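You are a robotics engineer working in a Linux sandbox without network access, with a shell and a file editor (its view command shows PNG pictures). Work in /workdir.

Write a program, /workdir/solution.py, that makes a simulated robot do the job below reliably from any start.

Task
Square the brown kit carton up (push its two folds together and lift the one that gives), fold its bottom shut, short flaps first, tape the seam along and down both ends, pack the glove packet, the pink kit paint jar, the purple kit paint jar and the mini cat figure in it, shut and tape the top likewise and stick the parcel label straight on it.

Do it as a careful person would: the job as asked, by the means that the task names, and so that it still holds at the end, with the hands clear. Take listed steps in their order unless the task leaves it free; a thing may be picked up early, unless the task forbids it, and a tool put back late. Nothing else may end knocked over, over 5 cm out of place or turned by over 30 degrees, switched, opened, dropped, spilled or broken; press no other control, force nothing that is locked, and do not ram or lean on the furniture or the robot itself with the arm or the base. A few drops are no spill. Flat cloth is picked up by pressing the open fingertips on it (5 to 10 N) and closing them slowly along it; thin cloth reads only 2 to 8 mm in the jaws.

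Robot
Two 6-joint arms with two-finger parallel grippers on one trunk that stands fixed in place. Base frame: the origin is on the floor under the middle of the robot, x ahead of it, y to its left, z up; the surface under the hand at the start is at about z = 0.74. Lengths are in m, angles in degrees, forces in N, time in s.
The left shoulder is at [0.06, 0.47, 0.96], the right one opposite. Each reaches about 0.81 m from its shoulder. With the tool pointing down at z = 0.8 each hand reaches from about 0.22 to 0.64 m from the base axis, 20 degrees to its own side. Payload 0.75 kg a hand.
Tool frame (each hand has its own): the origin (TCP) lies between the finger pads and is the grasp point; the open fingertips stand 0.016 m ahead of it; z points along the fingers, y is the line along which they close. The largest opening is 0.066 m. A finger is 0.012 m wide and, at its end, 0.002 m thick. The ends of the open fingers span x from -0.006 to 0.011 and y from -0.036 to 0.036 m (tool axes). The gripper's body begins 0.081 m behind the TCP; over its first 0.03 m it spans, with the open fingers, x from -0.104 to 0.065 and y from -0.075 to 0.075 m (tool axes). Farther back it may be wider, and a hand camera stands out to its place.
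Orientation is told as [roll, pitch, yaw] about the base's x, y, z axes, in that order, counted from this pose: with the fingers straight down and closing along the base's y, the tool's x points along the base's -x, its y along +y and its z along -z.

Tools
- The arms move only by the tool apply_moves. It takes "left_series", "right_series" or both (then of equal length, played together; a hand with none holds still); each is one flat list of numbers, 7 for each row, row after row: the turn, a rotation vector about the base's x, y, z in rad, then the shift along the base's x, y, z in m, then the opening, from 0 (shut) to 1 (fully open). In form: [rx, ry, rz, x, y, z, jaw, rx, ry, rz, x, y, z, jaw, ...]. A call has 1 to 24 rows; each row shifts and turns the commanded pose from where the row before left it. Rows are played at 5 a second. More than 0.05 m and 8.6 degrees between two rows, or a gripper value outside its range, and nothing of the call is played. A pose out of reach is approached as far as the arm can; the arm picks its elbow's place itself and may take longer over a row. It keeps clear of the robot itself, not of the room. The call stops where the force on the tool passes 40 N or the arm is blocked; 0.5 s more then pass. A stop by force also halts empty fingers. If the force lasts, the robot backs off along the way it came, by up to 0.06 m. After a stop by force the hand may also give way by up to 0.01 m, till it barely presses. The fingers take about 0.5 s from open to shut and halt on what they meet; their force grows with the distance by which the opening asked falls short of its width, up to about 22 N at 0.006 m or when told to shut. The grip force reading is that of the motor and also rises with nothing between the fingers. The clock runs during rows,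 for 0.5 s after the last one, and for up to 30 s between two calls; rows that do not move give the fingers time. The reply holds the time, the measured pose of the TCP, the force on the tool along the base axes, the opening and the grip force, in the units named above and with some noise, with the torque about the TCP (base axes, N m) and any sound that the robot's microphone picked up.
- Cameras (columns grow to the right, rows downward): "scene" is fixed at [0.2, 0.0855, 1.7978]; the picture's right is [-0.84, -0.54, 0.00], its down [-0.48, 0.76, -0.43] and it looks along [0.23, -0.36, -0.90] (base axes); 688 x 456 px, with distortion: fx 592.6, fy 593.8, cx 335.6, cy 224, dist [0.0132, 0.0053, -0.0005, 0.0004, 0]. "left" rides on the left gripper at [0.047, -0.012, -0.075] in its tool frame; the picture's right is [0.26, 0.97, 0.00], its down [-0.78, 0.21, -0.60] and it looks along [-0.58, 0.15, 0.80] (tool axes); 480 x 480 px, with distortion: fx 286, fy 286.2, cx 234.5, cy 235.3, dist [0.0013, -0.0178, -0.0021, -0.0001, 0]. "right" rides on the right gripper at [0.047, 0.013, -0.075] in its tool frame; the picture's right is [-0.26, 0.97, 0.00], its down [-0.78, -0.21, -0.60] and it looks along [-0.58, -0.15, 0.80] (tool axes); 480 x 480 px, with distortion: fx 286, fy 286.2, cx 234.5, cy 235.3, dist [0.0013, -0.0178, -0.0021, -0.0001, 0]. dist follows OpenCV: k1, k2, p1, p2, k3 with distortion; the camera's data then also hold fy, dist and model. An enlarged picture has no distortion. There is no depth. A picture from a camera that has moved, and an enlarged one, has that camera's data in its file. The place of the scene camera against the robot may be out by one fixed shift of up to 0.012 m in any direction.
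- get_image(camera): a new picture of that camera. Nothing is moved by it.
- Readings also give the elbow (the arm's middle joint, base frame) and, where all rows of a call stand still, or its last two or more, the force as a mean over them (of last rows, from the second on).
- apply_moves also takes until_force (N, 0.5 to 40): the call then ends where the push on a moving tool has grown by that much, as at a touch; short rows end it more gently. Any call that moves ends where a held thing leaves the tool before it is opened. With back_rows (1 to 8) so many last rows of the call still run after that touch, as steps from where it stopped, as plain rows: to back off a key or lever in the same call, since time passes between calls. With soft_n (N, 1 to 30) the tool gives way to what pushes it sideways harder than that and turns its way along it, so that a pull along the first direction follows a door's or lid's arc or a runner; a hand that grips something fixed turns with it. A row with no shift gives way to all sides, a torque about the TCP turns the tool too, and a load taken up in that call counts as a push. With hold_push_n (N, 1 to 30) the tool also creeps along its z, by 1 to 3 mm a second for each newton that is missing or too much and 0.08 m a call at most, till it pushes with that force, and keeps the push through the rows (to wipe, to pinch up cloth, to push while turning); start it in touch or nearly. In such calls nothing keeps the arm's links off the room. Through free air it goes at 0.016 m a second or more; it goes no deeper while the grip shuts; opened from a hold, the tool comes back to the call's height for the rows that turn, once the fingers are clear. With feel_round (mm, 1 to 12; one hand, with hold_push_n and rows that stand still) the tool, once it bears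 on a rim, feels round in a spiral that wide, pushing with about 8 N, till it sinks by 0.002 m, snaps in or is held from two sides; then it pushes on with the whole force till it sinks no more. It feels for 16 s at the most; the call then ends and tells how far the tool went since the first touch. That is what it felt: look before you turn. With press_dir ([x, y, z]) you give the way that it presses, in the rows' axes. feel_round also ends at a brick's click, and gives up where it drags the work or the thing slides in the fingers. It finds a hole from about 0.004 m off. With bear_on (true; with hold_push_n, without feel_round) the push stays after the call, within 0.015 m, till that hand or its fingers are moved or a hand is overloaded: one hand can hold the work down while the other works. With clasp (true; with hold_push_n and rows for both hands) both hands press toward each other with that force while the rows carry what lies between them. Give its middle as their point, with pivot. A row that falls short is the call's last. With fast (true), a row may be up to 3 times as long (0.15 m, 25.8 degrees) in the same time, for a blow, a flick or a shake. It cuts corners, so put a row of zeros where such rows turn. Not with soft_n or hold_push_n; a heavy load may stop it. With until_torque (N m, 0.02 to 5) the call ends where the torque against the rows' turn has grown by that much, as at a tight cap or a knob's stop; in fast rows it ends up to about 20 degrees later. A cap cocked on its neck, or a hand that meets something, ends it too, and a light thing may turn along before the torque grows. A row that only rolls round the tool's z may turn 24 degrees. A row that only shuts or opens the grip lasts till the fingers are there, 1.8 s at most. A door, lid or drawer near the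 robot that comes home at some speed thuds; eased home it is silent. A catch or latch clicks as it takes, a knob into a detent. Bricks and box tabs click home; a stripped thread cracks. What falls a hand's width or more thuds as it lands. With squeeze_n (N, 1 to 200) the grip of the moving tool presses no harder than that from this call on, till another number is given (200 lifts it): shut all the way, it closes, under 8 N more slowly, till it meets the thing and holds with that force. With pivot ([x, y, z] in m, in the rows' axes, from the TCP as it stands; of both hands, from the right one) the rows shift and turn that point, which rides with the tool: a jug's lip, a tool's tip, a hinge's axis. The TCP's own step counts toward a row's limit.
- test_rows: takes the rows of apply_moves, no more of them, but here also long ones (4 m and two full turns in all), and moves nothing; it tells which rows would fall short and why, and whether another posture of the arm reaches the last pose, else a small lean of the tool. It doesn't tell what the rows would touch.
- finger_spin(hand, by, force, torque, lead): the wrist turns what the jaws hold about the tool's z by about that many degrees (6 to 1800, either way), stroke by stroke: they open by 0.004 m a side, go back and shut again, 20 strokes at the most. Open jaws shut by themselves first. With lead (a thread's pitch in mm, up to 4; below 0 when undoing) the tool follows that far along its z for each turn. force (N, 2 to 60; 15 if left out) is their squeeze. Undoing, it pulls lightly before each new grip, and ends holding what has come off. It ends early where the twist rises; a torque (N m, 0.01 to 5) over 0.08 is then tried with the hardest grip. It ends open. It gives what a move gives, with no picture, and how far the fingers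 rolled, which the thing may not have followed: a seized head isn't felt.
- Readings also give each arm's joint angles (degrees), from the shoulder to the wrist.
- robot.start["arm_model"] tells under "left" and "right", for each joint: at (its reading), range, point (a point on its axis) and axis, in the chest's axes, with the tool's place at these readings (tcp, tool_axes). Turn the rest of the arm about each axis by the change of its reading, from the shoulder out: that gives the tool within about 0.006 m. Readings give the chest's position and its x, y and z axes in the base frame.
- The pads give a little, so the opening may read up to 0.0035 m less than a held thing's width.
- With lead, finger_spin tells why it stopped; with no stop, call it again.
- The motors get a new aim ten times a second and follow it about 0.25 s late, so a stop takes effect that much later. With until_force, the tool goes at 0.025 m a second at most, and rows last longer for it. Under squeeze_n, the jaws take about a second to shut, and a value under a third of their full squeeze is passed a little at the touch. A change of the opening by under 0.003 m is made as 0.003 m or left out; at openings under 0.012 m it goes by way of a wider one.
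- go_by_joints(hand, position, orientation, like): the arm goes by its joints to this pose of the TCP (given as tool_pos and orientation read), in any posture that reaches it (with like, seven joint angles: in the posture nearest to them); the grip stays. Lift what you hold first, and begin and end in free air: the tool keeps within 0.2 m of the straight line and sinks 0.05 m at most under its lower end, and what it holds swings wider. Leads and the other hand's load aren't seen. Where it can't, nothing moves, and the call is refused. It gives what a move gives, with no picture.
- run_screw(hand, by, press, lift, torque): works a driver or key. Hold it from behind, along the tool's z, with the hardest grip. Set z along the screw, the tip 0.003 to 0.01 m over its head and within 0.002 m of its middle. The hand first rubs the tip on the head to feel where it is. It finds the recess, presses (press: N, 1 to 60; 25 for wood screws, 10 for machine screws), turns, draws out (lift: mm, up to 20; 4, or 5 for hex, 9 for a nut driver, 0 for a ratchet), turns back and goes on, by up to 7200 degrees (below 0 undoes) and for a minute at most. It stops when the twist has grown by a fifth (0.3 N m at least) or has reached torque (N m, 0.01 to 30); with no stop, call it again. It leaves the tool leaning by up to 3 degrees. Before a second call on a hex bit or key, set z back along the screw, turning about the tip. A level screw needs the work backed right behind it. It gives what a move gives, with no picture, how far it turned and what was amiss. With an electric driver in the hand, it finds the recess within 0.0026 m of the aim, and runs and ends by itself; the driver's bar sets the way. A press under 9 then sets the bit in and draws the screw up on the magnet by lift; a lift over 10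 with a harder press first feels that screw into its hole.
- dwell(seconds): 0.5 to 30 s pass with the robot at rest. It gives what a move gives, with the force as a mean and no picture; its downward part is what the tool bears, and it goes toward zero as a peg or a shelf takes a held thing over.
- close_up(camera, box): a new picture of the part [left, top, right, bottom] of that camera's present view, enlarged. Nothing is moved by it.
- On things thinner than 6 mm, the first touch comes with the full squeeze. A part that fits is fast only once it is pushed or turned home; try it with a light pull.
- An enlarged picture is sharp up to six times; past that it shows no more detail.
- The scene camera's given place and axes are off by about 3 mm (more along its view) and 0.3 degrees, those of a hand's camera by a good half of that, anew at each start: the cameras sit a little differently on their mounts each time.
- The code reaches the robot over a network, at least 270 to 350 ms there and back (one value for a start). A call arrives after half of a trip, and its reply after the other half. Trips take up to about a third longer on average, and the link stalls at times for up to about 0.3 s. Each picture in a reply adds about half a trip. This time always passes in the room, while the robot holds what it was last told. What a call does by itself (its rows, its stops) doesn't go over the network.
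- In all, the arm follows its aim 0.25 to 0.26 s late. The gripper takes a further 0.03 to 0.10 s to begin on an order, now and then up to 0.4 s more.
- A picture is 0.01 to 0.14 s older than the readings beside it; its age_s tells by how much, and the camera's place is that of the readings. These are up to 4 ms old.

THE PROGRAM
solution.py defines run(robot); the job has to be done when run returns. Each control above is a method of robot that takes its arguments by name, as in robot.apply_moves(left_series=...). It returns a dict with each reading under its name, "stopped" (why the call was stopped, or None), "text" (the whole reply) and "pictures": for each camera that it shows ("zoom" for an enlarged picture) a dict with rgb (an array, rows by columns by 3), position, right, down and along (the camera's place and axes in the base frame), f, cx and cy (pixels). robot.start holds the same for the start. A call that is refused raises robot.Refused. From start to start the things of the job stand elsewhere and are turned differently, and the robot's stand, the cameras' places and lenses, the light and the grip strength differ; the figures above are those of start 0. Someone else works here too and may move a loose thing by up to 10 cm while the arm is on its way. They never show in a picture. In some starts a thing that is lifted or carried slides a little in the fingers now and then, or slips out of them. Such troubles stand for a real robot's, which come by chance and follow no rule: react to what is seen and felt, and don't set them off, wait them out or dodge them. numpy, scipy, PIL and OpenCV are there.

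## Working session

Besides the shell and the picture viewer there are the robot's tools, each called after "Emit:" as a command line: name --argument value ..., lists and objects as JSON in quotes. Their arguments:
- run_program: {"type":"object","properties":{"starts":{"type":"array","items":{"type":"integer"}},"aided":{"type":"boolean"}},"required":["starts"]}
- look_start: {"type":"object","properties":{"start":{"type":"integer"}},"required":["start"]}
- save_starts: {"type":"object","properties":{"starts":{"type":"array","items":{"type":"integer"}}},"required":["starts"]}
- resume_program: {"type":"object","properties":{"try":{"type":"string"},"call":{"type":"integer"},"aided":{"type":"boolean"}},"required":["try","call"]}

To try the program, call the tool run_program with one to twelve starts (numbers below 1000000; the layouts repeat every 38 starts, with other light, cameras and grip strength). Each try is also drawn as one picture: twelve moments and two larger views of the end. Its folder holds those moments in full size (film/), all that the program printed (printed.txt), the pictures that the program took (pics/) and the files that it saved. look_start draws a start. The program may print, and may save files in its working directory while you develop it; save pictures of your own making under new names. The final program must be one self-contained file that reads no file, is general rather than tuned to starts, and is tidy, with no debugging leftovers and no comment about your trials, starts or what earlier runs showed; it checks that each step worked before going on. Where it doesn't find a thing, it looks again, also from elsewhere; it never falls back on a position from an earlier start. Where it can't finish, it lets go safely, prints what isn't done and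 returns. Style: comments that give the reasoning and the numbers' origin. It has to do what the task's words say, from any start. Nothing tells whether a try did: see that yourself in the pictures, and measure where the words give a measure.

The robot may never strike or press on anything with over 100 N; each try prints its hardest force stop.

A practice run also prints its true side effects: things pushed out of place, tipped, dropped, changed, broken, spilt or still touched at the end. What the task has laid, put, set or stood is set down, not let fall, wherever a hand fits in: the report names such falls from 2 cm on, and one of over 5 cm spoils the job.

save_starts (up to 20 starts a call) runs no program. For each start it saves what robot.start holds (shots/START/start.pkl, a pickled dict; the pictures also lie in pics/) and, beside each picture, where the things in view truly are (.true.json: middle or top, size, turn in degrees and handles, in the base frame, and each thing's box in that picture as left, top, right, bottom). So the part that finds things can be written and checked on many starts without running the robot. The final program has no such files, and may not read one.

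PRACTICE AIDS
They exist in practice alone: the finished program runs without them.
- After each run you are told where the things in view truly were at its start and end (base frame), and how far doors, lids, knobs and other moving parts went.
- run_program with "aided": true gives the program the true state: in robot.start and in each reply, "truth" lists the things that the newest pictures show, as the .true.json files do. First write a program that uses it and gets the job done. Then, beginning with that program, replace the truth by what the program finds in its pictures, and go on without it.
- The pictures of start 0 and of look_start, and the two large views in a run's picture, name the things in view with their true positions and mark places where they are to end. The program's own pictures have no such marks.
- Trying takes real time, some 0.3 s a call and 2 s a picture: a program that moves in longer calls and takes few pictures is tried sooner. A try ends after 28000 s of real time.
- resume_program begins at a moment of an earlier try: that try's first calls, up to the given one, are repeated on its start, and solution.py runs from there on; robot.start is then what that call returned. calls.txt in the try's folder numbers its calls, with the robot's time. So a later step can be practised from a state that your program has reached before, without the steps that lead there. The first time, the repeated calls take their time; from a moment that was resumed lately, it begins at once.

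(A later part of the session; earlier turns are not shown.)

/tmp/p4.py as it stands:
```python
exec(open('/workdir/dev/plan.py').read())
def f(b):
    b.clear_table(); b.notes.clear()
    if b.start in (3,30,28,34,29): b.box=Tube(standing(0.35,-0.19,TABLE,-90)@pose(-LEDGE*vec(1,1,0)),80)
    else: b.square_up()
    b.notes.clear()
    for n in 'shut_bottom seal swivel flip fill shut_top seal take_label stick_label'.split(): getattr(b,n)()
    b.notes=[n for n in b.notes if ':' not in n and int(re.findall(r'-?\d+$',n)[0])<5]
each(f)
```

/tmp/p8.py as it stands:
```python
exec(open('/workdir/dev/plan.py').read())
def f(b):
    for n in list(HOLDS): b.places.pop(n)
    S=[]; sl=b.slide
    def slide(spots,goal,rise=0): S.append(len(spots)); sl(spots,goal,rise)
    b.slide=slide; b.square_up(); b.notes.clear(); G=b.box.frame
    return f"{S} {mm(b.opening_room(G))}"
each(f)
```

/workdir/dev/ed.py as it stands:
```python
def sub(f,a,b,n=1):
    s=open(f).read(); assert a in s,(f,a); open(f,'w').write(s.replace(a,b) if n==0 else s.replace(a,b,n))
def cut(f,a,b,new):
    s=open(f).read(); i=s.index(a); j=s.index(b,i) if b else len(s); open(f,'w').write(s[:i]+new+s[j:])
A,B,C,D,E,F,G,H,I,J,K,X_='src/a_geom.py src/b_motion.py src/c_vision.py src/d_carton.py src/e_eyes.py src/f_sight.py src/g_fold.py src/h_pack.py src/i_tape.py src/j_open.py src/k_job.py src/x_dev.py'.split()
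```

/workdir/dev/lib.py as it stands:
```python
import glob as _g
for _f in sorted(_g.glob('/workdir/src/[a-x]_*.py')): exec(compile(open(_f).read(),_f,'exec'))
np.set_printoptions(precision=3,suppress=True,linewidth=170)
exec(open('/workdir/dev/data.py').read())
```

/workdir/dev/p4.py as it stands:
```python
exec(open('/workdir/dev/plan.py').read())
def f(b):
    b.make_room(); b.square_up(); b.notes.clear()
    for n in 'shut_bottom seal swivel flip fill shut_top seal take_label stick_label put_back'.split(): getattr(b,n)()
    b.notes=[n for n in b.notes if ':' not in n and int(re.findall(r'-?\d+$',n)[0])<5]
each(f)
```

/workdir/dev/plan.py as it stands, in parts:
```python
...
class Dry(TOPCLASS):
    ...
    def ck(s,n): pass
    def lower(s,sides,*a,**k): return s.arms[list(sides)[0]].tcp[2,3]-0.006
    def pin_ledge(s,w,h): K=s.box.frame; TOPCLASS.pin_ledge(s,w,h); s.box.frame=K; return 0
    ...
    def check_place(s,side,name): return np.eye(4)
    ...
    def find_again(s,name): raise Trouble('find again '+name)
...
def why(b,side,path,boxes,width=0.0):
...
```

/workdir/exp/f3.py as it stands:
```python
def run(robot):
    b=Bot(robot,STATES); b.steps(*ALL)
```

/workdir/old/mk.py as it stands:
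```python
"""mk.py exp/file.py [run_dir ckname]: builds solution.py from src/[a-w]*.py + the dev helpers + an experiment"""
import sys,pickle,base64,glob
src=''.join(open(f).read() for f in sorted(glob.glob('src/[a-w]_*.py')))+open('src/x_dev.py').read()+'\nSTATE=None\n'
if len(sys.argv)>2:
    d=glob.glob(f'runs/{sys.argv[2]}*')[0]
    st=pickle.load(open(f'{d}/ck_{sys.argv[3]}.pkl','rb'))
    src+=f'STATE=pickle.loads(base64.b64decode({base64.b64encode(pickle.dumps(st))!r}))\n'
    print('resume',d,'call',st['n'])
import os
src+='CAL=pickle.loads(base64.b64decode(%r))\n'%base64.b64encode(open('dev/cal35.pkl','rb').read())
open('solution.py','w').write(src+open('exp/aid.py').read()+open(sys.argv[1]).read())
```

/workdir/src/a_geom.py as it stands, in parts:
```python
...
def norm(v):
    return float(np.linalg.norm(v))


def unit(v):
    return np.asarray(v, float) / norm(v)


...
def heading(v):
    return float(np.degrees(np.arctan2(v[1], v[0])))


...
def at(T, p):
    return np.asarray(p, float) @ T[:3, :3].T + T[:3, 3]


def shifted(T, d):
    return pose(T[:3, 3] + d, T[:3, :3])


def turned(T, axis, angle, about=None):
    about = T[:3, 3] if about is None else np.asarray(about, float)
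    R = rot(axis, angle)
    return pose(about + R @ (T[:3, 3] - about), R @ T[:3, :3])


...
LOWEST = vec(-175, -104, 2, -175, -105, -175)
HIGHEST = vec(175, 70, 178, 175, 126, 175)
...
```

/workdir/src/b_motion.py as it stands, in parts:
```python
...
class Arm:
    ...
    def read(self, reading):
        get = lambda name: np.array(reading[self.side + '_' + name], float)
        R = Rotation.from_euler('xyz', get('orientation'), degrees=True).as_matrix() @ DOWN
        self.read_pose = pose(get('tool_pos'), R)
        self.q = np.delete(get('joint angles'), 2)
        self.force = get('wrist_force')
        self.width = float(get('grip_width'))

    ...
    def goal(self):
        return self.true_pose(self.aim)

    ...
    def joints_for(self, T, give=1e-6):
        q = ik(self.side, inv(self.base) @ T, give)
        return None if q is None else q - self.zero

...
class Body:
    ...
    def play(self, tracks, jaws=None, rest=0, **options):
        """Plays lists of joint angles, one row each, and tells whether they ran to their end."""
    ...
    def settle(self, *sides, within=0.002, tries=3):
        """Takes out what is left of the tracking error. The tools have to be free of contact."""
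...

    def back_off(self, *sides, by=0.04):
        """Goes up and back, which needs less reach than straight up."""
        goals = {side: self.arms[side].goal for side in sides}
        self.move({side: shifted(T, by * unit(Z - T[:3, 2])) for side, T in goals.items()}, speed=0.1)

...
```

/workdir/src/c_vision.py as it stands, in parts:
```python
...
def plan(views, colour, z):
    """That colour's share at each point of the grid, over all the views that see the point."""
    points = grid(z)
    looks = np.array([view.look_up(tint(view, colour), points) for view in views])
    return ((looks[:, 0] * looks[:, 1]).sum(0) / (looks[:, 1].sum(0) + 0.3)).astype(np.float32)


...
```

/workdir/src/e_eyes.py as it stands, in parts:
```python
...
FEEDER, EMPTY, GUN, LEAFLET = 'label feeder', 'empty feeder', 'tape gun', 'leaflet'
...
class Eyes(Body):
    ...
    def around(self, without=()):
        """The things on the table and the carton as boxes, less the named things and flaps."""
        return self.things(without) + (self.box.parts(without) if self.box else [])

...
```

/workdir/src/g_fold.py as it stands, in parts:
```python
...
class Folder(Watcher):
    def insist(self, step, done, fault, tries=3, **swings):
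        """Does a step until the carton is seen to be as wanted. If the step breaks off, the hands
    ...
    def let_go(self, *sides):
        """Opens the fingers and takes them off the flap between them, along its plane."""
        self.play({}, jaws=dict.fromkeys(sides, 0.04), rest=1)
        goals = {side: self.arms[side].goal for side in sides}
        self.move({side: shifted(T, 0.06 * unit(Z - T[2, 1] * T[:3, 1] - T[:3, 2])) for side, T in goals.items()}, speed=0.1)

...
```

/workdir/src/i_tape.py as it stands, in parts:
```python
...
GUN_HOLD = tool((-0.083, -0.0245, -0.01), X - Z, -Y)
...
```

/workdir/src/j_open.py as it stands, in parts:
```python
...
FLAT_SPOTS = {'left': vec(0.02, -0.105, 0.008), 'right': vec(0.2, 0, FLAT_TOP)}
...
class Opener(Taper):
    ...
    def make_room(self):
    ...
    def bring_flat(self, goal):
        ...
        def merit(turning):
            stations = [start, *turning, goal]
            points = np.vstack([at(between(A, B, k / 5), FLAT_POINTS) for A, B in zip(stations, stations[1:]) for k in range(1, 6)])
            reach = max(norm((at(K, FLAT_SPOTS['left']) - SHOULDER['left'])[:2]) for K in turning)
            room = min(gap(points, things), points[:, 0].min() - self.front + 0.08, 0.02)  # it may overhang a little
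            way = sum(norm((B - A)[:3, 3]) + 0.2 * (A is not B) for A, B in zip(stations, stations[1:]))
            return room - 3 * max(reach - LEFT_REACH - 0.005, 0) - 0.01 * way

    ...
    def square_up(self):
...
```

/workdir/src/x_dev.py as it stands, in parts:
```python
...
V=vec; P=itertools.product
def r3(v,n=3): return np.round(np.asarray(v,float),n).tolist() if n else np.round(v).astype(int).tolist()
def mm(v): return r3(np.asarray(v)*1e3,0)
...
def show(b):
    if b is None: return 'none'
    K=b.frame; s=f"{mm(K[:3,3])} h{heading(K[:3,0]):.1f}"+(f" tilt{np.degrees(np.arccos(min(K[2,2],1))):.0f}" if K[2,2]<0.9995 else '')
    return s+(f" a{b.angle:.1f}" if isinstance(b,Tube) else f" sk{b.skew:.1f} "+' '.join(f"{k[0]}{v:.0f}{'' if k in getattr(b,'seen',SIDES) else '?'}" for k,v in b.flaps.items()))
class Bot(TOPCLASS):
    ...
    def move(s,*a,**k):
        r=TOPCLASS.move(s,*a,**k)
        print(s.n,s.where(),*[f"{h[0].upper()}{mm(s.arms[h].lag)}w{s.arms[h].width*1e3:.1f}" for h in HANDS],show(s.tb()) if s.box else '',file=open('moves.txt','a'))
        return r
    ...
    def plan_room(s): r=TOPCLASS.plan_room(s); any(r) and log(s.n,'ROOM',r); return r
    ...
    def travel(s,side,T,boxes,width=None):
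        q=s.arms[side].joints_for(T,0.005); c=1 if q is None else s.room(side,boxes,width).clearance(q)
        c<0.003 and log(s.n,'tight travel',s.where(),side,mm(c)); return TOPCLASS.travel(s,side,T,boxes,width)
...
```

```bash
cd /workdir; cat src/i_tape.py; grep -n -A5 "def let_go" old/src_b116/g_fold.py; sed -n '/^def ik/,/^def slack/p' src/a_geom.py
```

```text
# ---------------------------------------------------------------- taping
# The gun's frame lies in the middle of its roll: x points to its head, and z is up as it lies
# on the table. Its measures are from close-ups. The fingers lean by 45 degrees, so that a
# longer part of their pads bears on the handle and the gun doesn't droop. The hand's camera is
# toward the roll: that way the wrist can turn the gun from one end of the carton to the other.

ROLLER, ROLLER_RADIUS, HANDLE = vec(0.105, -0.06, 0), 0.012, 0.022
GUN_HOLD = tool((-0.083, -0.0245, -0.01), X - Z, -Y)
RING = np.array([[cos(a), sin(a), 0] for a in range(0, 360, 12)])
GUN_POINTS = np.vstack([ring + z * Z for z in (-0.029, 0, 0.029) for ring in (0.054 * RING, ROLLER + 0.012 * RING[::3])]
                       + [np.linspace((-0.06, y, z), (-0.187, y, z), 10) for y in (-0.035, -0.012) for z in (-0.015, 0.015)]
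                       + [np.linspace((0.04, -0.01, z), (0.094, -0.033, z), 5) for z in (-0.029, 0.029)])
# The faces that the tape runs over: where the roller's axle is at the end's upper edge or the
# seam's middle, the way along the face, and its outward normal.
END = -(LENGTH / 2 + BOARD + ROLLER_RADIUS) * X, Z, -X
SEAM = (BOARD + ROLLER_RADIUS) * Z, X, Z
# The loose tape between the roll and the roller, 48 mm wide, and the table on either side of it.
LOOSE_TAPE = [('orange', weight, np.vstack([np.linspace((0.07, -0.003, z), (0.11, -0.048, z), 15) for z in np.r_[zs, -zs]]))
              for weight, zs in ((1, np.arange(0.001, 0.024, 0.002)), (-1, np.arange(0.025, 0.04, 0.002)))]
UPRIGHT_GUN = 80  # at this slope the fingers are right over the roller


class Taper(Packer):
    gun_home = None  # where the gun has to go back to, while it is away from there

    def take_gun(self):
        if GUN not in self.places:  # it has slipped out of the fingers
            self.places[GUN] = self.gun_lost
            self.find_again(GUN)
        for _ in range(4):
            self.travel('right', shifted(self.places[GUN] @ GUN_HOLD, 0.07 * Z), self.around([GUN]), 0.05)
            self.settle('right')
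            if self.check_place('right', GUN) is None:
                continue
            T = self.places[GUN] @ GUN_HOLD
            self.move({'right': shifted(T, 0.05 * Z)})
            self.settle('right')
            if self.descend('right', T):
                self.grip('right', 0.028, rest=1)
                self.grip('right', 0, rest=3, squeeze_n=200)
                if self.shift('right', 0.08 * Z) and abs(self.right.width - HANDLE) < 0.004:
                    place, self.hold = self.places.pop(GUN), turned(GUN_HOLD, Y, -3)
                    self.gun_home = place if self.gun_home is None else self.gun_home
                    self.right.load = at(inv(GUN_HOLD), GUN_POINTS)
                    return
                self.move({'right': T}, speed=0.05)
            self.grip('right', 0.05, rest=2)
            self.move({'right': shifted(T, 0.08 * Z)})
        raise Trouble('the tape gun cannot be picked up')

    def sight_gun(self):
        """The gun droops in the jaws by 1 to 6 degrees as it is lifted, and each degree takes its
        roller 3 mm aside. Held at the far end, it mostly shows that to the scene camera."""
        view = self.look_down(at(self.right.tcp @ inv(self.hold), ROLLER), 0.12)
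        holds = [turned(GUN_HOLD, Y, droop) for droop in np.arange(-20, 10, 0.25)]
        scores = [likeness([view], LOOSE_TAPE, self.right.tcp @ inv(hold))[0] for hold in holds]
        if max(scores) > 0.5:
            self.hold = holds[np.argmax(scores)]
            self.right.load = at(inv(self.hold), GUN_POINTS)
        return max(scores)

    def check_gun(self):
        if self.right.width < 0.015:
            self.right.load = np.zeros((0, 3))
            place = self.right.tcp @ inv(self.hold)
            self.gun_lost = standing(*place[:2, 3], self.gun_home[2, 3], heading(place[:3, 0]))
            raise Trouble('the tape gun has slipped out of the fingers')

    def return_gun(self):
        T = self.gun_home @ self.hold
        self.travel('right', shifted(T, 0.07 * Z), self.around())
        self.check_gun()
        self.settle('right')
        self.move({'right': shifted(T, -0.002 * Z)}, speed=0.04)
        self.grip('right', 0.05, rest=2)
        self.right.load = np.zeros((0, 3))
        self.places[GUN], self.gun_home = self.gun_home, None
        self.shift('right', 0.07 * Z)

    def move_gun(self, place):
        self.gun_home = place
        self.insist(lambda: (self.take_gun(), self.return_gun()), lambda: self.gun_home is None, 'the tape gun cannot be moved')

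    def withdraw(self):
        if len(self.right.load) and self.gun_home is not None:
            self.move({'right': shifted(self.right.tcp, 0.06 * Z)}, speed=0.06)
            self.let_go('left')
            self.go_home('left')
            self.return_gun()
        super().withdraw()

    def hold_seam(self):
        """Presses both long flaps shut near their near end, with one finger on each."""
        box, axes = self.box, self.box.frame[:3, :3]

        def tips(angle):
            return box.on_flap('left', angle, 0.058, -0.06), box.on_flap('right', angle, 0.058, 0.06)

        def place(lean, sign, angle, rise=0.0):
            return fingers(np.mean(tips(angle), 0) + rise * Z, -axes @ (Z + X * tan(lean)), sign * axes @ Y)

        way = self.best('left', lambda *way: [place(*way, 50, 0.03), place(*way, 90)],
                        product((30, 40, 46), (1, -1)), self.around(SIDES), 0.05)
        self.travel('left', place(*way, 50, 0.03), self.around(), 0.064)
        self.settle('left')
        for angle, rise in ((53, 0), (65, 0), (78, 0), (90, 0), (90, -0.015)):
            self.move({'left': place(*way, angle, rise)}, speed=0.05, jaws={'left': norm(np.subtract(*tips(angle))) - 0.002})
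        box.flaps.update(left=90, right=90)

    def gun_on(self, face, along, slope, off=0.0):
        """The tool's pose with the roller that far along a face and off it; slope is the angle by
        which the handle rises from the direction of the near end."""
        origin, way, out = face
        handle = X * cos(slope) + Z * sin(slope)
        R = np.column_stack([-handle, np.cross(handle, Y), Y])
        return self.box.frame @ pose(origin + way * along + out * off - R @ ROLLER, R) @ self.hold

    def roll(self, face, along, slope, off):
        """Goes there, makes up for the lag along the face and gives the sounds that were heard."""
        T = self.gun_on(face, along, slope, off)
        if face is SEAM:  # pressed down, the gun leans aside by a third as much, unseen by the motors
            T = shifted(T, self.box.frame[:3, 1] * min(off, 0) / 3)
        self.move({'right': shifted(T, self.extra)}, speed=0.06)
        self.check_gun()
        self.short = at(T @ inv(self.hold), ROLLER) - at(self.right.tcp @ inv(self.hold), ROLLER)
        out = self.box.frame[:3, :3] @ face[2]
        self.extra = self.extra + 0.6 * (self.short - out * (out @ self.short) * (off < 0.01))
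        self.extra *= min(1, 0.015 / max(norm(self.extra), 1e-9))
        sounds, self.heard = self.heard, []
        return sounds

    def tape_up(self, slope):
        """Tapes up the end, which takes three rips, and round its edge. The gun yields downward
        under the push, by about as much as it is pressed, so the stroke may have to go on high."""
        for press in (0.018, 0.023, 0.028):
            rips = 0
            self.roll(END, -0.052, slope, 0.015)
            for along in np.arange(-0.052, press + 0.01, 0.007):
                for sound in self.roll(END, along, slope, -press):
                    rips = rips + 1 if sound == 'rip' else 0
                if rips >= 3:
                    self.roll(END, along + 0.02, slope, -press)
                    self.roll(END, along + 0.048, slope, -0.008)
                    return
            self.roll(END, 0.045, slope, 0.02)
        raise Trouble('the tape does not stick to the end of the carton')

    def tape_seam(self, start, end):
        """Rolls along with the hand held 10 mm off its aim, which is 5 to 15 N. Where the tape snaps
        or stays silent, it goes back and presses harder; such a patch has a snap of its own."""
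        for patch, bearing in enumerate((0.01, 0.012, 0.014)):
            good, press = start, bearing - 0.002
            for along in np.r_[start, np.linspace(start, end, int((end - start) / 0.009) + 2)]:
                sounds = self.roll(SEAM, along, UPRIGHT_GUN, -press)
                press = np.clip(press + 0.7 * (bearing + self.short[2]), bearing - 0.005, bearing + 0.006)
                if along > good + 0.04 or 'snap' in sounds and not (patch and along < start + 0.01):
                    break
                good = along if sounds else good
            else:
                return
            start = max(good - 0.035, -0.108)
            self.shift('right', 0.028 * Z)
            self.roll(SEAM, start, UPRIGHT_GUN, 0.012)
        raise Trouble('the tape does not stick to the seam')

    def tape(self):
        """Lays one strip up the far end and along the seam. Its way is checked by ear: it rips once
        for each 2 cm that stick, and snaps where it starts anew after a gap."""
        def room(slope):
            path = [self.gun_on(END, along, slope) for along in (0.02, -0.055)]
            return self.rate('right', [path], self.things(), self.right.width, [self.homes['left']], 0.012)[0]

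        # The flatter the gun points at the wall, the less the push turns it in the jaws.
        slope, self.extra = max((142, 135, 128, 121), key=room), np.zeros(3)
        self.travel('right', self.gun_on(END, -0.052, slope, 0.025), self.around())
        self.check_gun()
        self.settle('right')
        self.sight_gun()
        self.hold_seam()
        self.heard = []
        self.tape_up(slope)
        self.roll(SEAM, -0.1, 110, 0.025)
        self.roll(SEAM, -0.099, UPRIGHT_GUN, 0.012)
        self.tape_seam(-0.099, -0.01)
        # The tape and the roller now hold the flaps, and the left hand can give up the seam.
        self.back_off('left', by=0.05)
        self.go_home('left')
        self.tape_seam(-0.01, 0.1)
        self.shift('right', 0.045 * Z)  # the blade cuts the tape as the gun leaves

    def seam_taped(self):
        """On the tape the board looks lighter or redder than beside it, by 0.15 or more in all; a
        seam that has sprung open looks darker by as much."""
        def band(*ys):
            points = [[(x, sign * y, BOARD) for x in np.linspace(-0.1, 0.08, 90)] for y in ys for sign in (1, -1)]
            colours, seen = self.overview.look_up(self.overview.colours, at(self.box.frame, np.array(points)))
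            return (colours @ (1, 2, 0)).reshape(4, 9, 10).mean((0, 2)), seen.reshape(4, 9, 10).min((0, 2)) > 0.5

        (on, seen), (beside, seen_too) = band(0.013, 0.017), band(0.032, 0.036)
        steps = (on - beside)[seen & seen_too]
        if (steps < -0.08).sum() > len(steps) / 2:
            self.box.flaps.update(left=53, right=53)
        return (steps < 0.03).sum() <= 1
63:    def let_go(self, *sides):
64-        self.play({}, jaws=dict.fromkeys(sides, 0.04), rest=1)
65-        self.back_off(*sides, by=0.055)
66-
67-    def way_through(self, stations):
68-        return [between(A, B, k / 3) for A, B in zip([self.box.frame, *stations], stations) for k in range(1, 4)]
def ik(side, T, give=1e-6):
    """The joint angles for the tool pose T, or None if the arm would miss it by more than give.
    The wrist is always bent the same way, since rows can't take it through its straight pose."""
    w = T[:3, 3] - HAND * T[:3, 2] - SHOULDER[side]
    out = np.hypot(w[0], w[1])
    c = np.clip((w @ w - UPPER_ARM ** 2 - FOREARM ** 2) / (2 * UPPER_ARM * FOREARM), -1, 0.97)
    lean = heading([w[2], out]) - heading([UPPER_ARM + FOREARM * c, FOREARM * np.sqrt(1 - c * c)])
    lean = min(lean, HIGHEST[1] + CRANK - 1e-6)
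    fore = vec(w[2] - UPPER_ARM * cos(lean), out - UPPER_ARM * sin(lean))
    pitch = heading(fore) % 360
    M = (rot(Z, heading(w)) @ rot(Y, pitch)).T @ T[:3, :3]
    wrist = heading(M[:, 2]), np.degrees(np.arccos(np.clip(M[2, 2], -1, 1))), heading([-M[2, 0], M[2, 1]])
    q = vec(heading(w), lean - CRANK, pitch - lean + CRANK, *wrist) * MIRROR[side]
    return q if abs(norm(fore) - FOREARM) < give and (q >= LOWEST).all() and (q <= HIGHEST).all() else None


# ---------------------------------------------------------------- room to move
# The hand is taken as points on a few solids, measured in the scene camera's pictures and
# checked against the gripper's given size. Everything else is taken as boxes.


def solid(near, far, step=0.009):
    """Points on the skin between two rectangles (z, x from, x to, y from, y to) across the tool."""
    points = []
    count = int(abs(near[0] - far[0]) / step) + 2
    for k, (z, x0, x1, y0, y1) in enumerate(np.linspace(near, far, count)):
        xs, ys = (np.linspace(a, b, int(abs(b - a) / step) + 2) for a, b in ((x0, x1), (y0, y1)))
        points += [(x, y, z) for x in xs for y in ys if k in (0, count - 1) or x in (x0, x1) or y in (y0, y1)]
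    return np.array(points)


FINGER = np.vstack([solid((0.016, -0.0015, 0.008, 0, 0.002), (-0.04, -0.023, 0.022, 0, 0.022)),
                    solid((-0.048, -0.023, 0.022, 0, 0.023), (-0.081, -0.022, 0.014, 0, 0.028), 0.014)])
PALM = np.vstack([solid((-0.081, -0.028, 0.01, -0.075, 0.075), (-0.106, -0.028, 0.01, -0.075, 0.075), 0.012),
                  solid((-0.083, -0.035, 0.02, -0.03, 0.03), (-0.2, -0.025, 0.025, -0.03, 0.03), 0.018),
                  solid((-0.097, -0.104, -0.075, -0.022, 0.022), (-0.135, -0.095, -0.03, -0.022, 0.022), 0.014)])
LENS = solid((-0.072, 0.043, 0.06, 0.005, 0.024), (-0.092, 0.04, 0.065, 0.005, 0.024), 0.01)
LINK_RADIUS = 0.045


def hand_points(side, width):
    """The gripper in the tool's frame, with the fingers that far apart."""
    finger = FINGER + Y * width / 2
    return np.vstack([finger, finger * vec(1, -1, 1), PALM, LENS * vec(1, 1 if side == 'right' else -1, 1)])


def link_points(side, q):
    """Points along the middle of the upper arm and the forearm."""
    _, elbow, wrist, _ = links(side, q)
    return np.vstack([np.linspace(SHOULDER[side], elbow, 7), np.linspace(elbow, wrist, 10)])


def gap(points, boxes):
    """The least distance from the points to boxes given as (pose, size); below 0 inside one."""
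    least = 0.1
    middle = points.mean(0)
    spread = np.sqrt(((points - middle) ** 2).sum(1).max())
    for T, size in boxes:
        half = np.asarray(size) / 2
        if (np.abs((middle - T[:3, 3]) @ T[:3, :3]) - half).max() - spread < least:
            d = np.abs((points - T[:3, 3]) @ T[:3, :3]) - half
            d = d[d.max(1) < max(least, 0)]
            if len(d):
                least = min(least, (np.linalg.norm(np.maximum(d, 0), axis=1) + np.minimum(d.max(1), 0)).min())
    return least


def slack(side, q):
```

```bash
cd /workdir; cat > /tmp/e.py <<'E'
exec(open('dev/ed.py').read())
cut(B,"    def back_off","    def lower","""    def back_off(self, *sides, by=0.04, astride=False):
        \"\"\"Goes up and back, which needs less reach than straight up, or else as the joints allow.
        Fingers that are astride something stay in its plane.\"\"\"
        def end(arm):
            T = arm.goal
            up, back = Z - astride * T[2, 1] * T[:3, 1], -T[:3, 2]
            ends = [shifted(T, length * unit(way)) for length in (by, 0.7 * by, 0.4 * by) for way in (up + back, back, up)]
            return next((end for end in ends if arm.joints_for(end, 0.005) is not None), T)

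        self.move({side: end(self.arms[side]) for side in sides}, speed=0.1)

""")
cut(G,"    def let_go","    def way_through","""    def let_go(self, *sides):
        self.play({}, jaws=dict.fromkeys(sides, 0.04), rest=1)
        self.back_off(*sides, by=0.06, astride=True)

""")
E
python3 /tmp/e.py; cat > /tmp/f.py <<'E'
exec(open('/workdir/dev/plan.py').read())
b=Dry(20); print(b.plan_room(),mm(b.places[GUN][:3,3]),heading(b.places[GUN][:3,0]),LOWEST,HIGHEST)
for dy in (0,-0.1):
  for z in (0.07,0.05,0.03,0.01,0):
    T=shifted(b.places[GUN]@GUN_HOLD,V(0,dy,z)); q=b.right.joints_for(T,0.01); print(dy,z,None if q is None else r3(q,0))
b=Dry(29); b.make_room(); print(show(b.box),{k:mm(v[:3,3]) for k,v in b.places.items()})
old=b.slide
def sl(spots,goal,rise=0): print('slide',list(spots),show(b.box),'->',mm(goal[:3,3]),heading(goal[:3,0])); old(spots,goal,rise)
b.slide=sl
try: b.square_up()
except Trouble as e: print(e)
E
python3 /tmp/f.py;  OMP_NUM_THREADS=1 timeout 570 python3 dev/p4.py 1 13 2>&1 | sed 's/.*TROUBLE/TROUBLE/'
```

```text
(0, 0) [517, -508, 769] -10.0 [-175. -104.    2. -175. -105. -175.] [175.  70. 178. 175. 126. 175.]
0 0.07 [-6, 10, 146, -172, 21, -5]
0 0.05 [-6, 15, 146, -173, 26, -3]
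0 0.03 [-6, 20, 146, -174, 31, -2]
0 0.01 [-6, 25, 145, -175, 35, -1]
0 0 None
-0.1 0.07 [-28, 13, 140, 142, 21, 23]
-0.1 0.05 [-28, 18, 140, 148, 25, 17]
-0.1 0.03 [-28, 22, 140, 152, 28, 12]
-0.1 0.01 [-28, 27, 139, 155, 32, 8]
-0.1 0 [-28, 29, 139, 156, 33, 7]
[364, -143, 740] h-58.0 a2.0 {'label feeder': [431, 119, 815], 'purple jar': [382, 315, 765], 'tape gun': [465, -574, 769], 'leaflet': [655, -349, 740], 'glove packet': [448, 402, 753], 'cat figure': [328, 426, 778], 'pink jar': [556, 426, 765]}
slide ['right'] [364, -143, 740] h-58.0 a2.0 -> [289, -43, 740] -58.00000000000001
slide ['left', 'right'] [289, -43, 740] h-58.0 a2.0 -> [485, -41, 740] -97.0
the left hand has no room
1   [694 calls 3571 rows 16s]
13   [688 calls 3278 rows 15s]
```

```bash
cd /workdir; cat > /tmp/e.py <<'E'
exec(open('dev/ed.py').read())
cut(I,"    def take_gun","            self.move({'right': shifted(T, 0.05 * Z)})","""    def within_wrist(self, place):
        \"\"\"The wrist has its stop where the gun points straight away from the shoulder. Such a gun
        is gripped a few degrees askew, and the jaws turn it to the pose that is given back.\"\"\"
        def reached(place):
            track = [self.right.joints_for(shifted(place @ GUN_HOLD, rise * Z), 0.005) for rise in (0.08, -0.005)]
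            return all(q is not None and abs(q[3]) < 172 for q in track) and abs(track[0][3] - track[1][3]) < 90

        places = [turned(place, Z, turn, at(place, GUN_HOLD[:3, 3])) for turn in sorted(range(-12, 13), key=abs)]
        return next(filter(reached, places), place)

    def take_gun(self):
        if GUN not in self.places:  # it has slipped out of the fingers
            self.places[GUN] = self.gun_lost
            self.find_again(GUN)
        for _ in range(5):
            self.travel('right', shifted(self.within_wrist(self.places[GUN]) @ GUN_HOLD, 0.07 * Z), self.around([GUN]), 0.05)
            self.settle('right')
            if self.check_place('right', GUN) is None:
                continue
            place = self.within_wrist(self.places[GUN])
            T = place @ GUN_HOLD
            q = self.right.joints_for(T, 0.005)
            if q is None or abs(q[3] - self.right.aim[3]) > 90:  # the wrist has to go round the other way
                continue
""")
sub(I,"""                    place, self.hold = self.places.pop(GUN), turned(GUN_HOLD, Y, -3)
""","""                    del self.places[GUN]
                    self.hold = turned(GUN_HOLD, Y, -3)
""")
sub(I,"""        self.gun_home = place
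        self.insist(lambda: (self.take_gun()""","""        self.gun_home = self.within_wrist(place)
        self.insist(lambda: (self.take_gun()""")
E
python3 /tmp/e.py; grep -n -A3 "^def turned" src/a_geom.py; sed -n '/^def slack/,$p' src/a_geom.py; cat > /tmp/f.py <<'E'
exec(open('/workdir/dev/plan.py').read())
b=Dry(20); P_=b.within_wrist(b.places[GUN]); print(heading(P_[:3,0]))
b=Dry(29); b.make_room(); print(b.front)
old=b.best
def be(side,make,opts,*a,**k):
    opts=list(opts)
    try: return old(side,make,opts,*a,**k)
    except Trouble:
        for o in opts[:7]: print(o,why(b,side,make(*o),a[0]))
        raise
b.best=be
try: b.square_up()
except Trouble as e: print(e)
E
python3 /tmp/f.py
```

```text
87:def turned(T, axis, angle, about=None):
88-    about = T[:3, 3] if about is None else np.asarray(about, float)
89-    R = rot(axis, angle)
90-    return pose(about + R @ (T[:3, 3] - about), R @ T[:3, :3])
def slack(side, q):
    """How far an arm is from stretching, from its joints' ends and from a straight wrist, where
    it would have to whirl. One degree counts as 2 mm."""
    stretch = norm(links(side, q)[2] - SHOULDER[side])
    return min(0.595 - stretch, 0.002 * min(np.minimum(q - LOWEST, HIGHEST - q).min(), q[4] - 8))


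# The table, at its largest, and the arms' platform.
FURNITURE = [(pose((0.65, 0, TABLE - 0.1)), (1.0, 3.0, 0.2)), (pose((-0.04, 0, 0.635)), (0.446, 1.3, 0.4))]


class Room:
    """What one arm has to keep clear of: the furniture, some boxes and the other arm."""

    def __init__(self, arm, other, boxes, width, beside=None):
        self.arm, self.boxes = arm, FURNITURE + list(boxes)
        self.points = np.vstack([hand_points(arm.side, width), arm.load])
        track = [other.aim] if beside is None else [other.joints_for(T) for T in beside]
        points = np.vstack([hand_points(other.side, other.width), other.load])
        self.hand = cKDTree(np.vstack([at(other.true_pose(q), points) for q in track]))
        self.limb = cKDTree(np.vstack([link_points(other.side, q + other.zero) for q in track]))

    def clearance(self, q):
        points = at(self.arm.true_pose(q), self.points)
        limb = link_points(self.arm.side, q + self.arm.zero)
        near = lambda tree, some: tree.query(some, distance_upper_bound=0.15)[0].min()
        # Both arms may be out of place, so they keep 8 mm more from each other than from things.
        arms = min(near(self.hand, points[::4]), near(self.limb, limb) - 2 * LINK_RADIUS,
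                   min(near(self.limb, points[::4]), near(self.hand, limb)) - LINK_RADIUS) - 0.008
        return min(arms, gap(points, self.boxes), gap(limb[4:], self.boxes) - LINK_RADIUS)

    def route(self, start, goal):
        """Joint angles to pass on the way, found by growing a random tree from either end."""
        ends = [(q, self.clearance(q)) for q in (start, goal)]

        def free(a, b):
            count = int(np.abs(b - a).max() / 2.5) + 2
            for k in sorted(range(1, count + 1), key=lambda k: -(k & -k)):
                q = a + (b - a) * k / count
                # 25 mm in the open, less where the way begins or ends close to something.
                need = min([0.025] + [had - 0.003 + 0.001 * np.abs(q - end).max() for end, had in ends])
                if self.clearance(q) < need:
                    return False
            return True

        if free(start, goal):
            return [goal]
        random = np.random.default_rng(0)
        trees = [[start]], [[goal]]
        for n in range(400):
            scatter = min(6 + n / 4, 35)
            via = start + (goal - start) * random.uniform(-0.1, 1.1)
            via = via + scatter * (random.normal(size=6) * vec(0.6, 0.6, 0.6, 1, 1, 1) - vec(0, 0.6, 0, 0, 0, 0))
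            via = np.clip(via, np.maximum(LOWEST, vec(-175, -80, 20, -175, 12, -175)), HIGHEST - 5)
            if self.clearance(via) < 0.025:
                continue
            joined = []
            for tree in trees:
                nearest = sorted(tree[1:], key=lambda way: np.abs(way[-1] - via).sum())[:2]
                joined.append(next((way for way in tree[:1] + nearest if free(way[-1], via)), None))
            if all(way is not None for way in joined):
                return joined[0][1:] + [via] + joined[1][::-1]
            for tree, way in zip(trees, joined):
                if way is not None:
                    tree.append(way + [via])
        raise Trouble(f'the {self.arm.side} hand finds no free way')


-12.0
0.224
(0, 0) ik
   s-6 a38 g100#-7[-2, 0, 16] q[68, 68, 27, 0, 86, -90]
   ik
(0, 210) ik
   s-4 a38 g95#-7[-104, 22, -97] q[67, 67, 29, 0, 85, 120]
   ik
(0, 240) ik
   s-3 a38 g97#-7[-104, -22, -97] q[67, 66, 30, 0, 84, 150]
   ik
(0, 270) ik
   ik
   ik
(0, 300) ik
   s-3 a38 g100#-7[-2, 0, 16] q[68, 66, 30, 0, 84, -150]
   ik
(0, 330) ik
   s-4 a38 g100#-7[-2, 0, 16] q[68, 67, 29, 0, 85, -120]
   ik
(10, 0) s26 a-6 g100#-7[-2, 0, 16] q[76, 56, 52, -2, 63, -81]
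   s32 a38 g100#-7[-2, 0, 16] q[68, 54, 55, 0, 61, -90]
   s24 a38 g54#-7[10, -75, -81] q[58, 56, 50, 2, 64, -100]
the left hand has no room
```

```bash
cd /workdir; cat > /tmp/e.py <<'E'
exec(open('dev/ed.py').read())
sub(J,"""            way = sum(norm((B - A)""","""            room = min(room, min(at(K, spot)[0] for K in turning for spot in FLAT_SPOTS.values()) - 0.225)  # the arms' platform
            way = sum(norm((B - A)""")
E
python3 /tmp/e.py; OMP_NUM_THREADS=1 timeout 570 python3 dev/p4.py 20 29 2>&1 | sed 's/.*TROUBLE/TROUBLE/'; cat dev/p8.py;  OMP_NUM_THREADS=1 timeout 570 python3 dev/p8.py 2>&1 | sed 's/\[.*//' | grep -E "TROUBLE|^[0-9]+ *$" | head
```

```text
20   [682 calls 3249 rows 22s]
29   [703 calls 3465 rows 29s]
exec(open('/workdir/dev/plan.py').read())
def f(b):
    S=[]; sl=b.slide; pr=b.plan_room
    def slide(spots,goal,rise=0): S.append(len(spots)); sl(spots,goal,rise)
    def plan_room(): r=pr(); S.append(r); return r
    b.slide=slide; b.plan_room=plan_room; b.make_room(); b.square_up(); G=b.box.frame
    b.notes=[n for n in b.notes if 'push' in n or ':' in n and int(re.findall(r'-?\d+$',n)[0])>30]
    return f"{S} {mm(b.plan_opening(Tube(G))[0])}/{mm(b.swing_room(G))} {mm(at(G,LEDGE)[:2])} h{heading(G[:3,0]):.0f}"
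each(f)
0  
1  
2  
4  
6  
9  
11  
17  
18  
19  
```

```bash
cd /workdir; OMP_NUM_THREADS=1 timeout 570 python3 dev/p8.py 2>&1 | sed 's/\[[0-9]* calls.*//' | tr -s ' ' | sed 's/(0, 0), //' | tr '\n' ';'; cat dev/mk.py; cat exp/g4.py | head -30
```

```text
0 [1, 2, 1] 12/16 [370, -175] h-109 ;1 [1] 15/31 [378, -115] h-112 ;2 [1, 2] 15/35 [378, -115] h-85 ;3 push_f.r22 [(0.1, 0), 1, 2, 1] 7/16 [346, -175] h-109 ;4 [1, 2] 15/28 [378, -115] h-103 ;5 l:pur44 [2] 15/31 [378, -115] h-103 ;6 [2] 15/23 [370, -115] h-91 ;7 l:glo34 r:pur34 [1, 2, 1] 15/23 [378, -160] h-109 ;8 l:cat44 [1, 2, 1] 12/29 [370, -175] h-109 ;9 [1, 2] 14/17 [370, -100] h-115 ;10 r:pin54 [1] 15/28 [370, -115] h-110 ;11 [2] 7/24 [346, -145] h-97 ;12 l:cat34 [1] 14/31 [378, -145] h-103 ;13 l:pin44 [1] 15/31 [378, -85] h-112 ;14 l:pin44 [1, 2, 1] 15/29 [378, -145] h-109 ;15 l:pin54 r:cat34 [1, 2, 1] 15/36 [378, -160] h-109 ;16 l:pur44 [1, 2] 15/21 [370, -100] h-91 ;17 [(0, 0.1), 1, 2, 1] 7/10 [362, -190] h-109 ;18 [1, 1, 2] 15/28 [378, -115] h-103 ;19 [1, 2, 1] 15/29 [378, -145] h-109 ;20 [2] 15/27 [370, -100] h-109 ;21 [1, 2, 1] 13/22 [378, -130] h-115 ;22 [1, 2] 15/20 [378, -100] h-97 ;23 [1, 2, 1] 11/9 [378, -145] h-115 ;24 r:pin34 [1] 14/25 [378, -160] h-112 ;25 l:pin34 [1] 15/54 [378, -100] h-89 ;26 [1] 15/27 [378, -130] h-93 ;27 [1, 2, 1] 7/13 [362, -190] h-109 ;28 [(0, 0.1), 2, 1] 15/30 [370, -115] h-91 ;29 l:pin34 [1, 2] 7/13 [346, -145] h-97 ;30 push_f.r22 [(0.1, 0), 1] 4/18 [330, -190] h-104 ;31 l:cat34 [1, 2, 1] 9/28 [346, -160] h-103 ;32 r:pin34 [1, 2, 1] 9/32 [346, -145] h-103 ;33 r:glo34 [1, 2, 1] 7/13 [362, -190] h-109 ;34 [1, 2] 4/9 [346, -85] h-91 ;35 l:pin34 [1] 15/41 [378, -115] h-90 ;36 [1] 14/26 [378, -130] h-95 ;37 [1, 2, 1] 9/29 [346, -145] h-103 ;"""mk.py exp/file.py [run_dir ckname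]...: builds solution.py from src/[a-w]*.py + the dev helpers + an experiment"""
import sys,pickle,base64,glob,zlib
src=''.join(open(f).read() for f in sorted(glob.glob('src/[a-x]_*.py'))); S=[]
for run,ck in zip(sys.argv[2::2],sys.argv[3::2]):
    for d in sorted(glob.glob(f'runs/{run}')+glob.glob(f'runs/{run}_*')):
        for f in glob.glob(f'{d}/ck_{ck}.pkl'):
            S.append(pickle.load(open(f,'rb'))); print('resume',d,'call',S[-1]['n'])
src+=f'STATES=pickle.loads(zlib.decompress(base64.b64decode({base64.b64encode(zlib.compress(pickle.dumps(S)))!r})))\n'
open('solution.py','w').write(src+open(sys.argv[1]).read())
class B2(Bot):
    def play(s,tracks,jaws=None,rest=0,**o):
        if len(s.left.load) and 'travel' in s.where():
            for q in tracks['left']:
                Bot.play(s,{'left':[q]}); t=s.now.get('glove packet'); log(s.n,mm(s.left.tcp[:3,3]),mm(s.left.lag),f'{s.left.width*1e3:.0f}',mm(t['centre']),t['yaw'],t['tilt'])
            raise SystemExit
        return Bot.play(s,tracks,jaws,rest,**o)
def run(robot):
    b=B2(robot,STATES); b.play.__func__
    try: b.carry('left',PACKET,b.plan_parking('left',PACKET))
    except SystemExit: pass
```

```bash
cd /workdir; cp -r src old/src_b117; python3 dev/mk.py exp/f3.py
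```

```text
(no output)
```

Emit:
run_program --starts '[23,25,17,3,30,36,0,2,4,6,7,8]' --aided true

```text
start 23: the program ran to its end; ended at 1799 s after 1021 calls; force stops 1, the hardest at 47 N; side effects: none; picture: runs/117_start23/film.png
truly, at the start (base frame, m): brown kit carton middle [0.408, -0.199, 0.742], turned -91.0 degrees; glove packet middle [0.45, 0.05, 0.753], turned -91.0 degrees; brown kit carton inside top [0.363, -0.198, 0.818], turned -91.0 degrees; kit paint jar middle [0.438, 0.267, 0.765], turned -74.0 degrees; kit paint jar middle [0.354, 0.148, 0.765], turned 44.0 degrees; mini cat figure middle [0.478, 0.164, 0.778], turned -81.0 degrees; parcel label middle [0.602, 0.06, 0.815], turned -88.0 degrees; brown kit carton left wall middle [0.408, -0.164, 0.748], turned to 2.0 degrees (shut 90.0, open 0.0); brown kit carton left bottom flap middle [0.324, -0.162, 0.748], turned to 0.0 degrees (shut 90.0, open 0.0); brown kit carton front bottom flap middle [0.319, -0.198, 0.742], turned to 0.0 degrees (shut 90.0, open 0.0); brown kit carton left top flap middle [0.493, -0.165, 0.748], turned to 0.0 degrees (shut 90.0, open 0.0); brown kit carton front top flap middle [0.497, -0.2, 0.742], turned to 0.0 degrees (shut 90.0, open 0.0); brown kit carton back wall middle [0.406, -0.349, 0.751], turned to 178.0 degrees (shut 90.0, open 0.0); brown kit carton back bottom flap middle [0.317, -0.347, 0.751], turned to 0.0 degrees (shut 90.0, open 0.0); brown kit carton back top flap middle [0.495, -0.35, 0.751], turned to 0.0 degrees (shut 90.0, open 0.0); label feeder middle [0.628, 0.061, 0.777], turned -88.0 degrees
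truly, at the end (base frame, m): brown kit carton middle [0.301, -0.151, 0.792], turned 117.0 degrees; mini cat figure middle [0.369, -0.118, 0.782], turned 122.0 degrees; parcel label middle [0.385, -0.104, 0.845], turned -159.0 degrees; brown kit carton left top flap middle [0.4, -0.179, 0.838], turned to 92.0 degrees (shut 90.0, open 0.0); brown kit carton left wall middle [0.419, -0.212, 0.792], turned to 87.4 degrees (shut 90.0, open 0.0); brown kit carton front top flap middle [0.335, -0.133, 0.843], turned to 90.3 degrees (shut 90.0, open 0.0); brown kit carton right wall middle [0.317, -0.013, 0.792], turned to 87.4 degrees (shut 90.0, open 0.0); red tape gun middle [0.502, -0.563, 0.769], turned 34.0 degrees; brown kit carton right top flap middle [0.335, -0.047, 0.839], turned to 90.2 degrees (shut 90.0, open 0.0); brown kit carton back top flap middle [0.401, -0.092, 0.843], turned to 90.3 degrees (shut 90.0, open 0.0); brown kit carton front bottom flap middle [0.335, -0.133, 0.742], turned to 90.0 degrees (shut 90.0, open 0.0); brown kit carton back wall middle [0.435, -0.075, 0.792], turned to 92.6 degrees (shut 90.0, open 0.0)
truly, parts that move: brown kit carton left wall turns from 90 (shut) to 0 (open) degrees: 2 at the start, 2 to 135 on the way, 87.4 at the end; brown kit carton left bottom flap turns from 90 (shut) to 0 (open) degrees: 0 at the start, -0.2 to 151.4 on the way, 89.7 at the end; brown kit carton front bottom flap turns from 90 (shut) to 0 (open) degrees: 0 at the start, -1.5 to 90.4 on the way, 90 at the end; brown kit carton left top flap turns from 90 (shut) to 0 (open) degrees: 0 at the start, -2.2 to 153.5 on the way, 92 at the end; brown kit carton front top flap turns from 90 (shut) to 0 (open) degrees: 0 at the start, -101.4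 to 90.4 on the way, 90.3 at the end; brown kit carton back wall turns from 90 (shut) to 0 (open) degrees: 178 at the start, 45 to 178 on the way, 92.6 at the end; brown kit carton back bottom flap turns from 90 (shut) to 0 (open) degrees: 0 at the start, -8 to 90.4 on the way, 90 at the end; brown kit carton back top flap turns from 90 (shut) to 0 (open) degrees: 0 at the start, -100.4 to 90.4 on the way, 90.3 at the end

start 25: the program ran to its end; ended at 1787 s after 1003 calls; force stops 0; side effects: none; picture: runs/117_start25/film.png
truly, at the start (base frame, m): brown kit carton middle [0.391, -0.065, 0.742], turned -89.0 degrees; glove packet middle [0.464, 0.112, 0.753], turned -78.0 degrees; brown kit carton inside top [0.347, -0.065, 0.818], turned -89.0 degrees; kit paint jar middle [0.572, 0.025, 0.765], turned 48.0 degrees; kit paint jar middle [0.384, 0.395, 0.765], turned -8.0 degrees; mini cat figure middle [0.43, 0.25, 0.778], turned 177.0 degrees; parcel label middle [0.549, 0.254, 0.815], turned -56.0 degrees; brown kit carton left bottom flap middle [0.306, -0.031, 0.748], turned to 0.0 degrees (shut 90.0, open 0.0); brown kit carton front bottom flap middle [0.303, -0.066, 0.742], turned to 0.0 degrees (shut 90.0, open 0.0); brown kit carton left wall middle [0.391, -0.03, 0.748], turned to 2.0 degrees (shut 90.0, open 0.0); brown kit carton back bottom flap middle [0.305, -0.216, 0.751], turned to 0.0 degrees (shut 90.0, open 0.0); brown kit carton back wall middle [0.394, -0.215, 0.751], turned to 178.0 degrees (shut 90.0, open 0.0); label feeder middle [0.57, 0.268, 0.777], turned -56.0 degrees; brown kit carton left top flap middle [0.476, -0.028, 0.748], turned to 0.0 degrees (shut 90.0, open 0.0); brown kit carton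 front top flap middle [0.48, -0.063, 0.742], turned to 0.0 degrees (shut 90.0, open 0.0); brown kit carton back top flap middle [0.482, -0.213, 0.751], turned to 0.0 degrees (shut 90.0, open 0.0)
truly, at the end (base frame, m): brown kit carton middle [0.295, -0.163, 0.792], turned 120.0 degrees; mini cat figure middle [0.36, -0.131, 0.78], turned -57.0 degrees; parcel label middle [0.388, -0.109, 0.846], turned -152.0 degrees; brown kit carton left top flap middle [0.395, -0.187, 0.837], turned to 92.8 degrees (shut 90.0, open 0.0); brown kit carton front top flap middle [0.328, -0.144, 0.843], turned to 90.3 degrees (shut 90.0, open 0.0); brown kit carton left wall middle [0.415, -0.219, 0.792], turned to 87.5 degrees (shut 90.0, open 0.0); red tape gun middle [0.474, -0.531, 0.769], turned 4.0 degrees; brown kit carton right wall middle [0.305, -0.025, 0.792], turned to 87.5 degrees (shut 90.0, open 0.0); brown kit carton right top flap middle [0.325, -0.057, 0.839], turned to 90.3 degrees (shut 90.0, open 0.0); brown kit carton back top flap middle [0.392, -0.1, 0.843], turned to 90.3 degrees (shut 90.0, open 0.0); label feeder middle [0.571, 0.268, 0.777], turned -56.0 degrees; brown kit carton back wall middle [0.425, -0.081, 0.792], turned to 92.5 degrees (shut 90.0, open 0.0)
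truly, parts that move: brown kit carton left bottom flap turns from 90 (shut) to 0 (open) degrees: 0 at the start, -0.1 to 147 on the way, 89.7 at the end; brown kit carton front bottom flap turns from 90 (shut) to 0 (open) degrees: 0 at the start, -0.6 to 90.4 on the way, 90 at the end; brown kit carton left wall turns from 90 (shut) to 0 (open) degrees: 2 at the start, 2 to 135 on the way, 87.5 at the end; brown kit carton back bottom flap turns from 90 (shut) to 0 (open) degrees: 0 at the start, -7.8 to 90.4 on the way, 90 at the end; brown kit carton back wall turns from 90 (shut) to 0 (open) degrees: 178 at the start, 45 to 178 on the way, 92.5 at the end; brown kit carton left top flap turns from 90 (shut) to 0 (open) degrees: 0 at the start, -2.1 to 153.9 on the way, 92.8 at the end; brown kit carton front top flap turns from 90 (shut) to 0 (open) degrees: 0 at the start, -100.3 to 90.4 on the way, 90.3 at the end; brown kit carton back top flap turns from 90 (shut) to 0 (open) degrees: 0 at the start, -100.1 to 90.4 on the way, 90.3 at the end

start 17: the program ran to its end; ended at 2052 s after 1124 calls; force stops 0; side effects: none; picture: runs/117_start17/film.png
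truly, at the start (base frame, m): brown kit carton middle [0.402, -0.195, 0.742], turned -78.0 degrees; glove packet middle [0.402, 0.042, 0.753], turned 52.0 degrees; brown kit carton inside top [0.359, -0.204, 0.818], turned -78.0 degrees; kit paint jar middle [0.351, 0.228, 0.765], turned 155.0 degrees; kit paint jar middle [0.304, 0.112, 0.765], turned -158.0 degrees; mini cat figure middle [0.479, 0.254, 0.778], turned -74.0 degrees; parcel label middle [0.527, 0.053, 0.815], turned -61.0 degrees; label feeder middle [0.549, 0.065, 0.777], turned -61.0 degrees; brown kit carton left bottom flap middle [0.312, -0.178, 0.748], turned to 0.0 degrees (shut 90.0, open 0.0); brown kit carton left wall middle [0.395, -0.16, 0.748], turned to 2.0 degrees (shut 90.0, open 0.0); brown kit carton front bottom flap middle [0.315, -0.213, 0.742], turned to 0.0 degrees (shut 90.0, open 0.0); brown kit carton left top flap middle [0.478, -0.143, 0.748], turned to 0.0 degrees (shut 90.0, open 0.0); brown kit carton front top flap middle [0.489, -0.176, 0.742], turned to 0.0 degrees (shut 90.0, open 0.0); brown kit carton back bottom flap middle [0.346, -0.359, 0.751], turned to 0.0 degrees (shut 90.0, open 0.0); brown kit carton back wall middle [0.433, -0.341, 0.751], turned to 178.0 degrees (shut 90.0, open 0.0); brown kit carton back top flap middle [0.52, -0.323, 0.751], turned to 0.0 degrees (shut 90.0, open 0.0)
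truly, at the end (base frame, m): brown kit carton middle [0.297, -0.167, 0.792], turned 120.0 degrees; kit paint jar middle [0.324, -0.163, 0.768], turned 154.0 degrees; mini cat figure middle [0.343, -0.129, 0.782], turned 134.0 degrees; parcel label middle [0.387, -0.113, 0.845], turned -151.0 degrees; red tape gun middle [0.486, -0.518, 0.769], turned 18.0 degrees; brown kit carton right wall middle [0.306, -0.029, 0.792], turned to 87.6 degrees (shut 90.0, open 0.0); brown kit carton right top flap middle [0.326, -0.061, 0.839], turned to 90.0 degrees (shut 90.0, open 0.0); brown kit carton left top flap middle [0.397, -0.19, 0.839], turned to 90.5 degrees (shut 90.0, open 0.0); brown kit carton left wall middle [0.418, -0.223, 0.792], turned to 87.6 degrees (shut 90.0, open 0.0); label feeder middle [0.545, 0.076, 0.777], turned -63.0 degrees; brown kit carton front top flap middle [0.33, -0.148, 0.843], turned to 90.2 degrees (shut 90.0, open 0.0); brown kit carton back top flap middle [0.393, -0.104, 0.843], turned to 90.3 degrees (shut 90.0, open 0.0)
truly, parts that move: brown kit carton left bottom flap turns from 90 (shut) to 0 (open) degrees: 0 at the start, 0 to 154.5 on the way, 89.7 at the end; brown kit carton left wall turns from 90 (shut) to 0 (open) degrees: 2 at the start, 2 to 135 on the way, 87.6 at the end; brown kit carton front bottom flap turns from 90 (shut) to 0 (open) degrees: 0 at the start, -0.8 to 90.4 on the way, 90 at the end; brown kit carton left top flap turns from 90 (shut) to 0 (open) degrees: 0 at the start, -0.2 to 153.5 on the way, 90.5 at the end; brown kit carton front top flap turns from 90 (shut) to 0 (open) degrees: 0 at the start, -104.2 to 90.3 on the way, 90.2 at the end; brown kit carton back bottom flap turns from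 90 (shut) to 0 (open) degrees: 0 at the start, -6.7 to 90.4 on the way, 90 at the end; brown kit carton back wall turns from 90 (shut) to 0 (open) degrees: 178 at the start, 45 to 178 on the way, 92.4 at the end; brown kit carton back top flap turns from 90 (shut) to 0 (open) degrees: 0 at the start, -99.1 to 90.4 on the way, 90.3 at the end

start 3: the program ran to its end; ended at 2069 s after 1103 calls; force stops 1, the hardest at 40 N; side effects: none; picture: runs/117_start3/film.png
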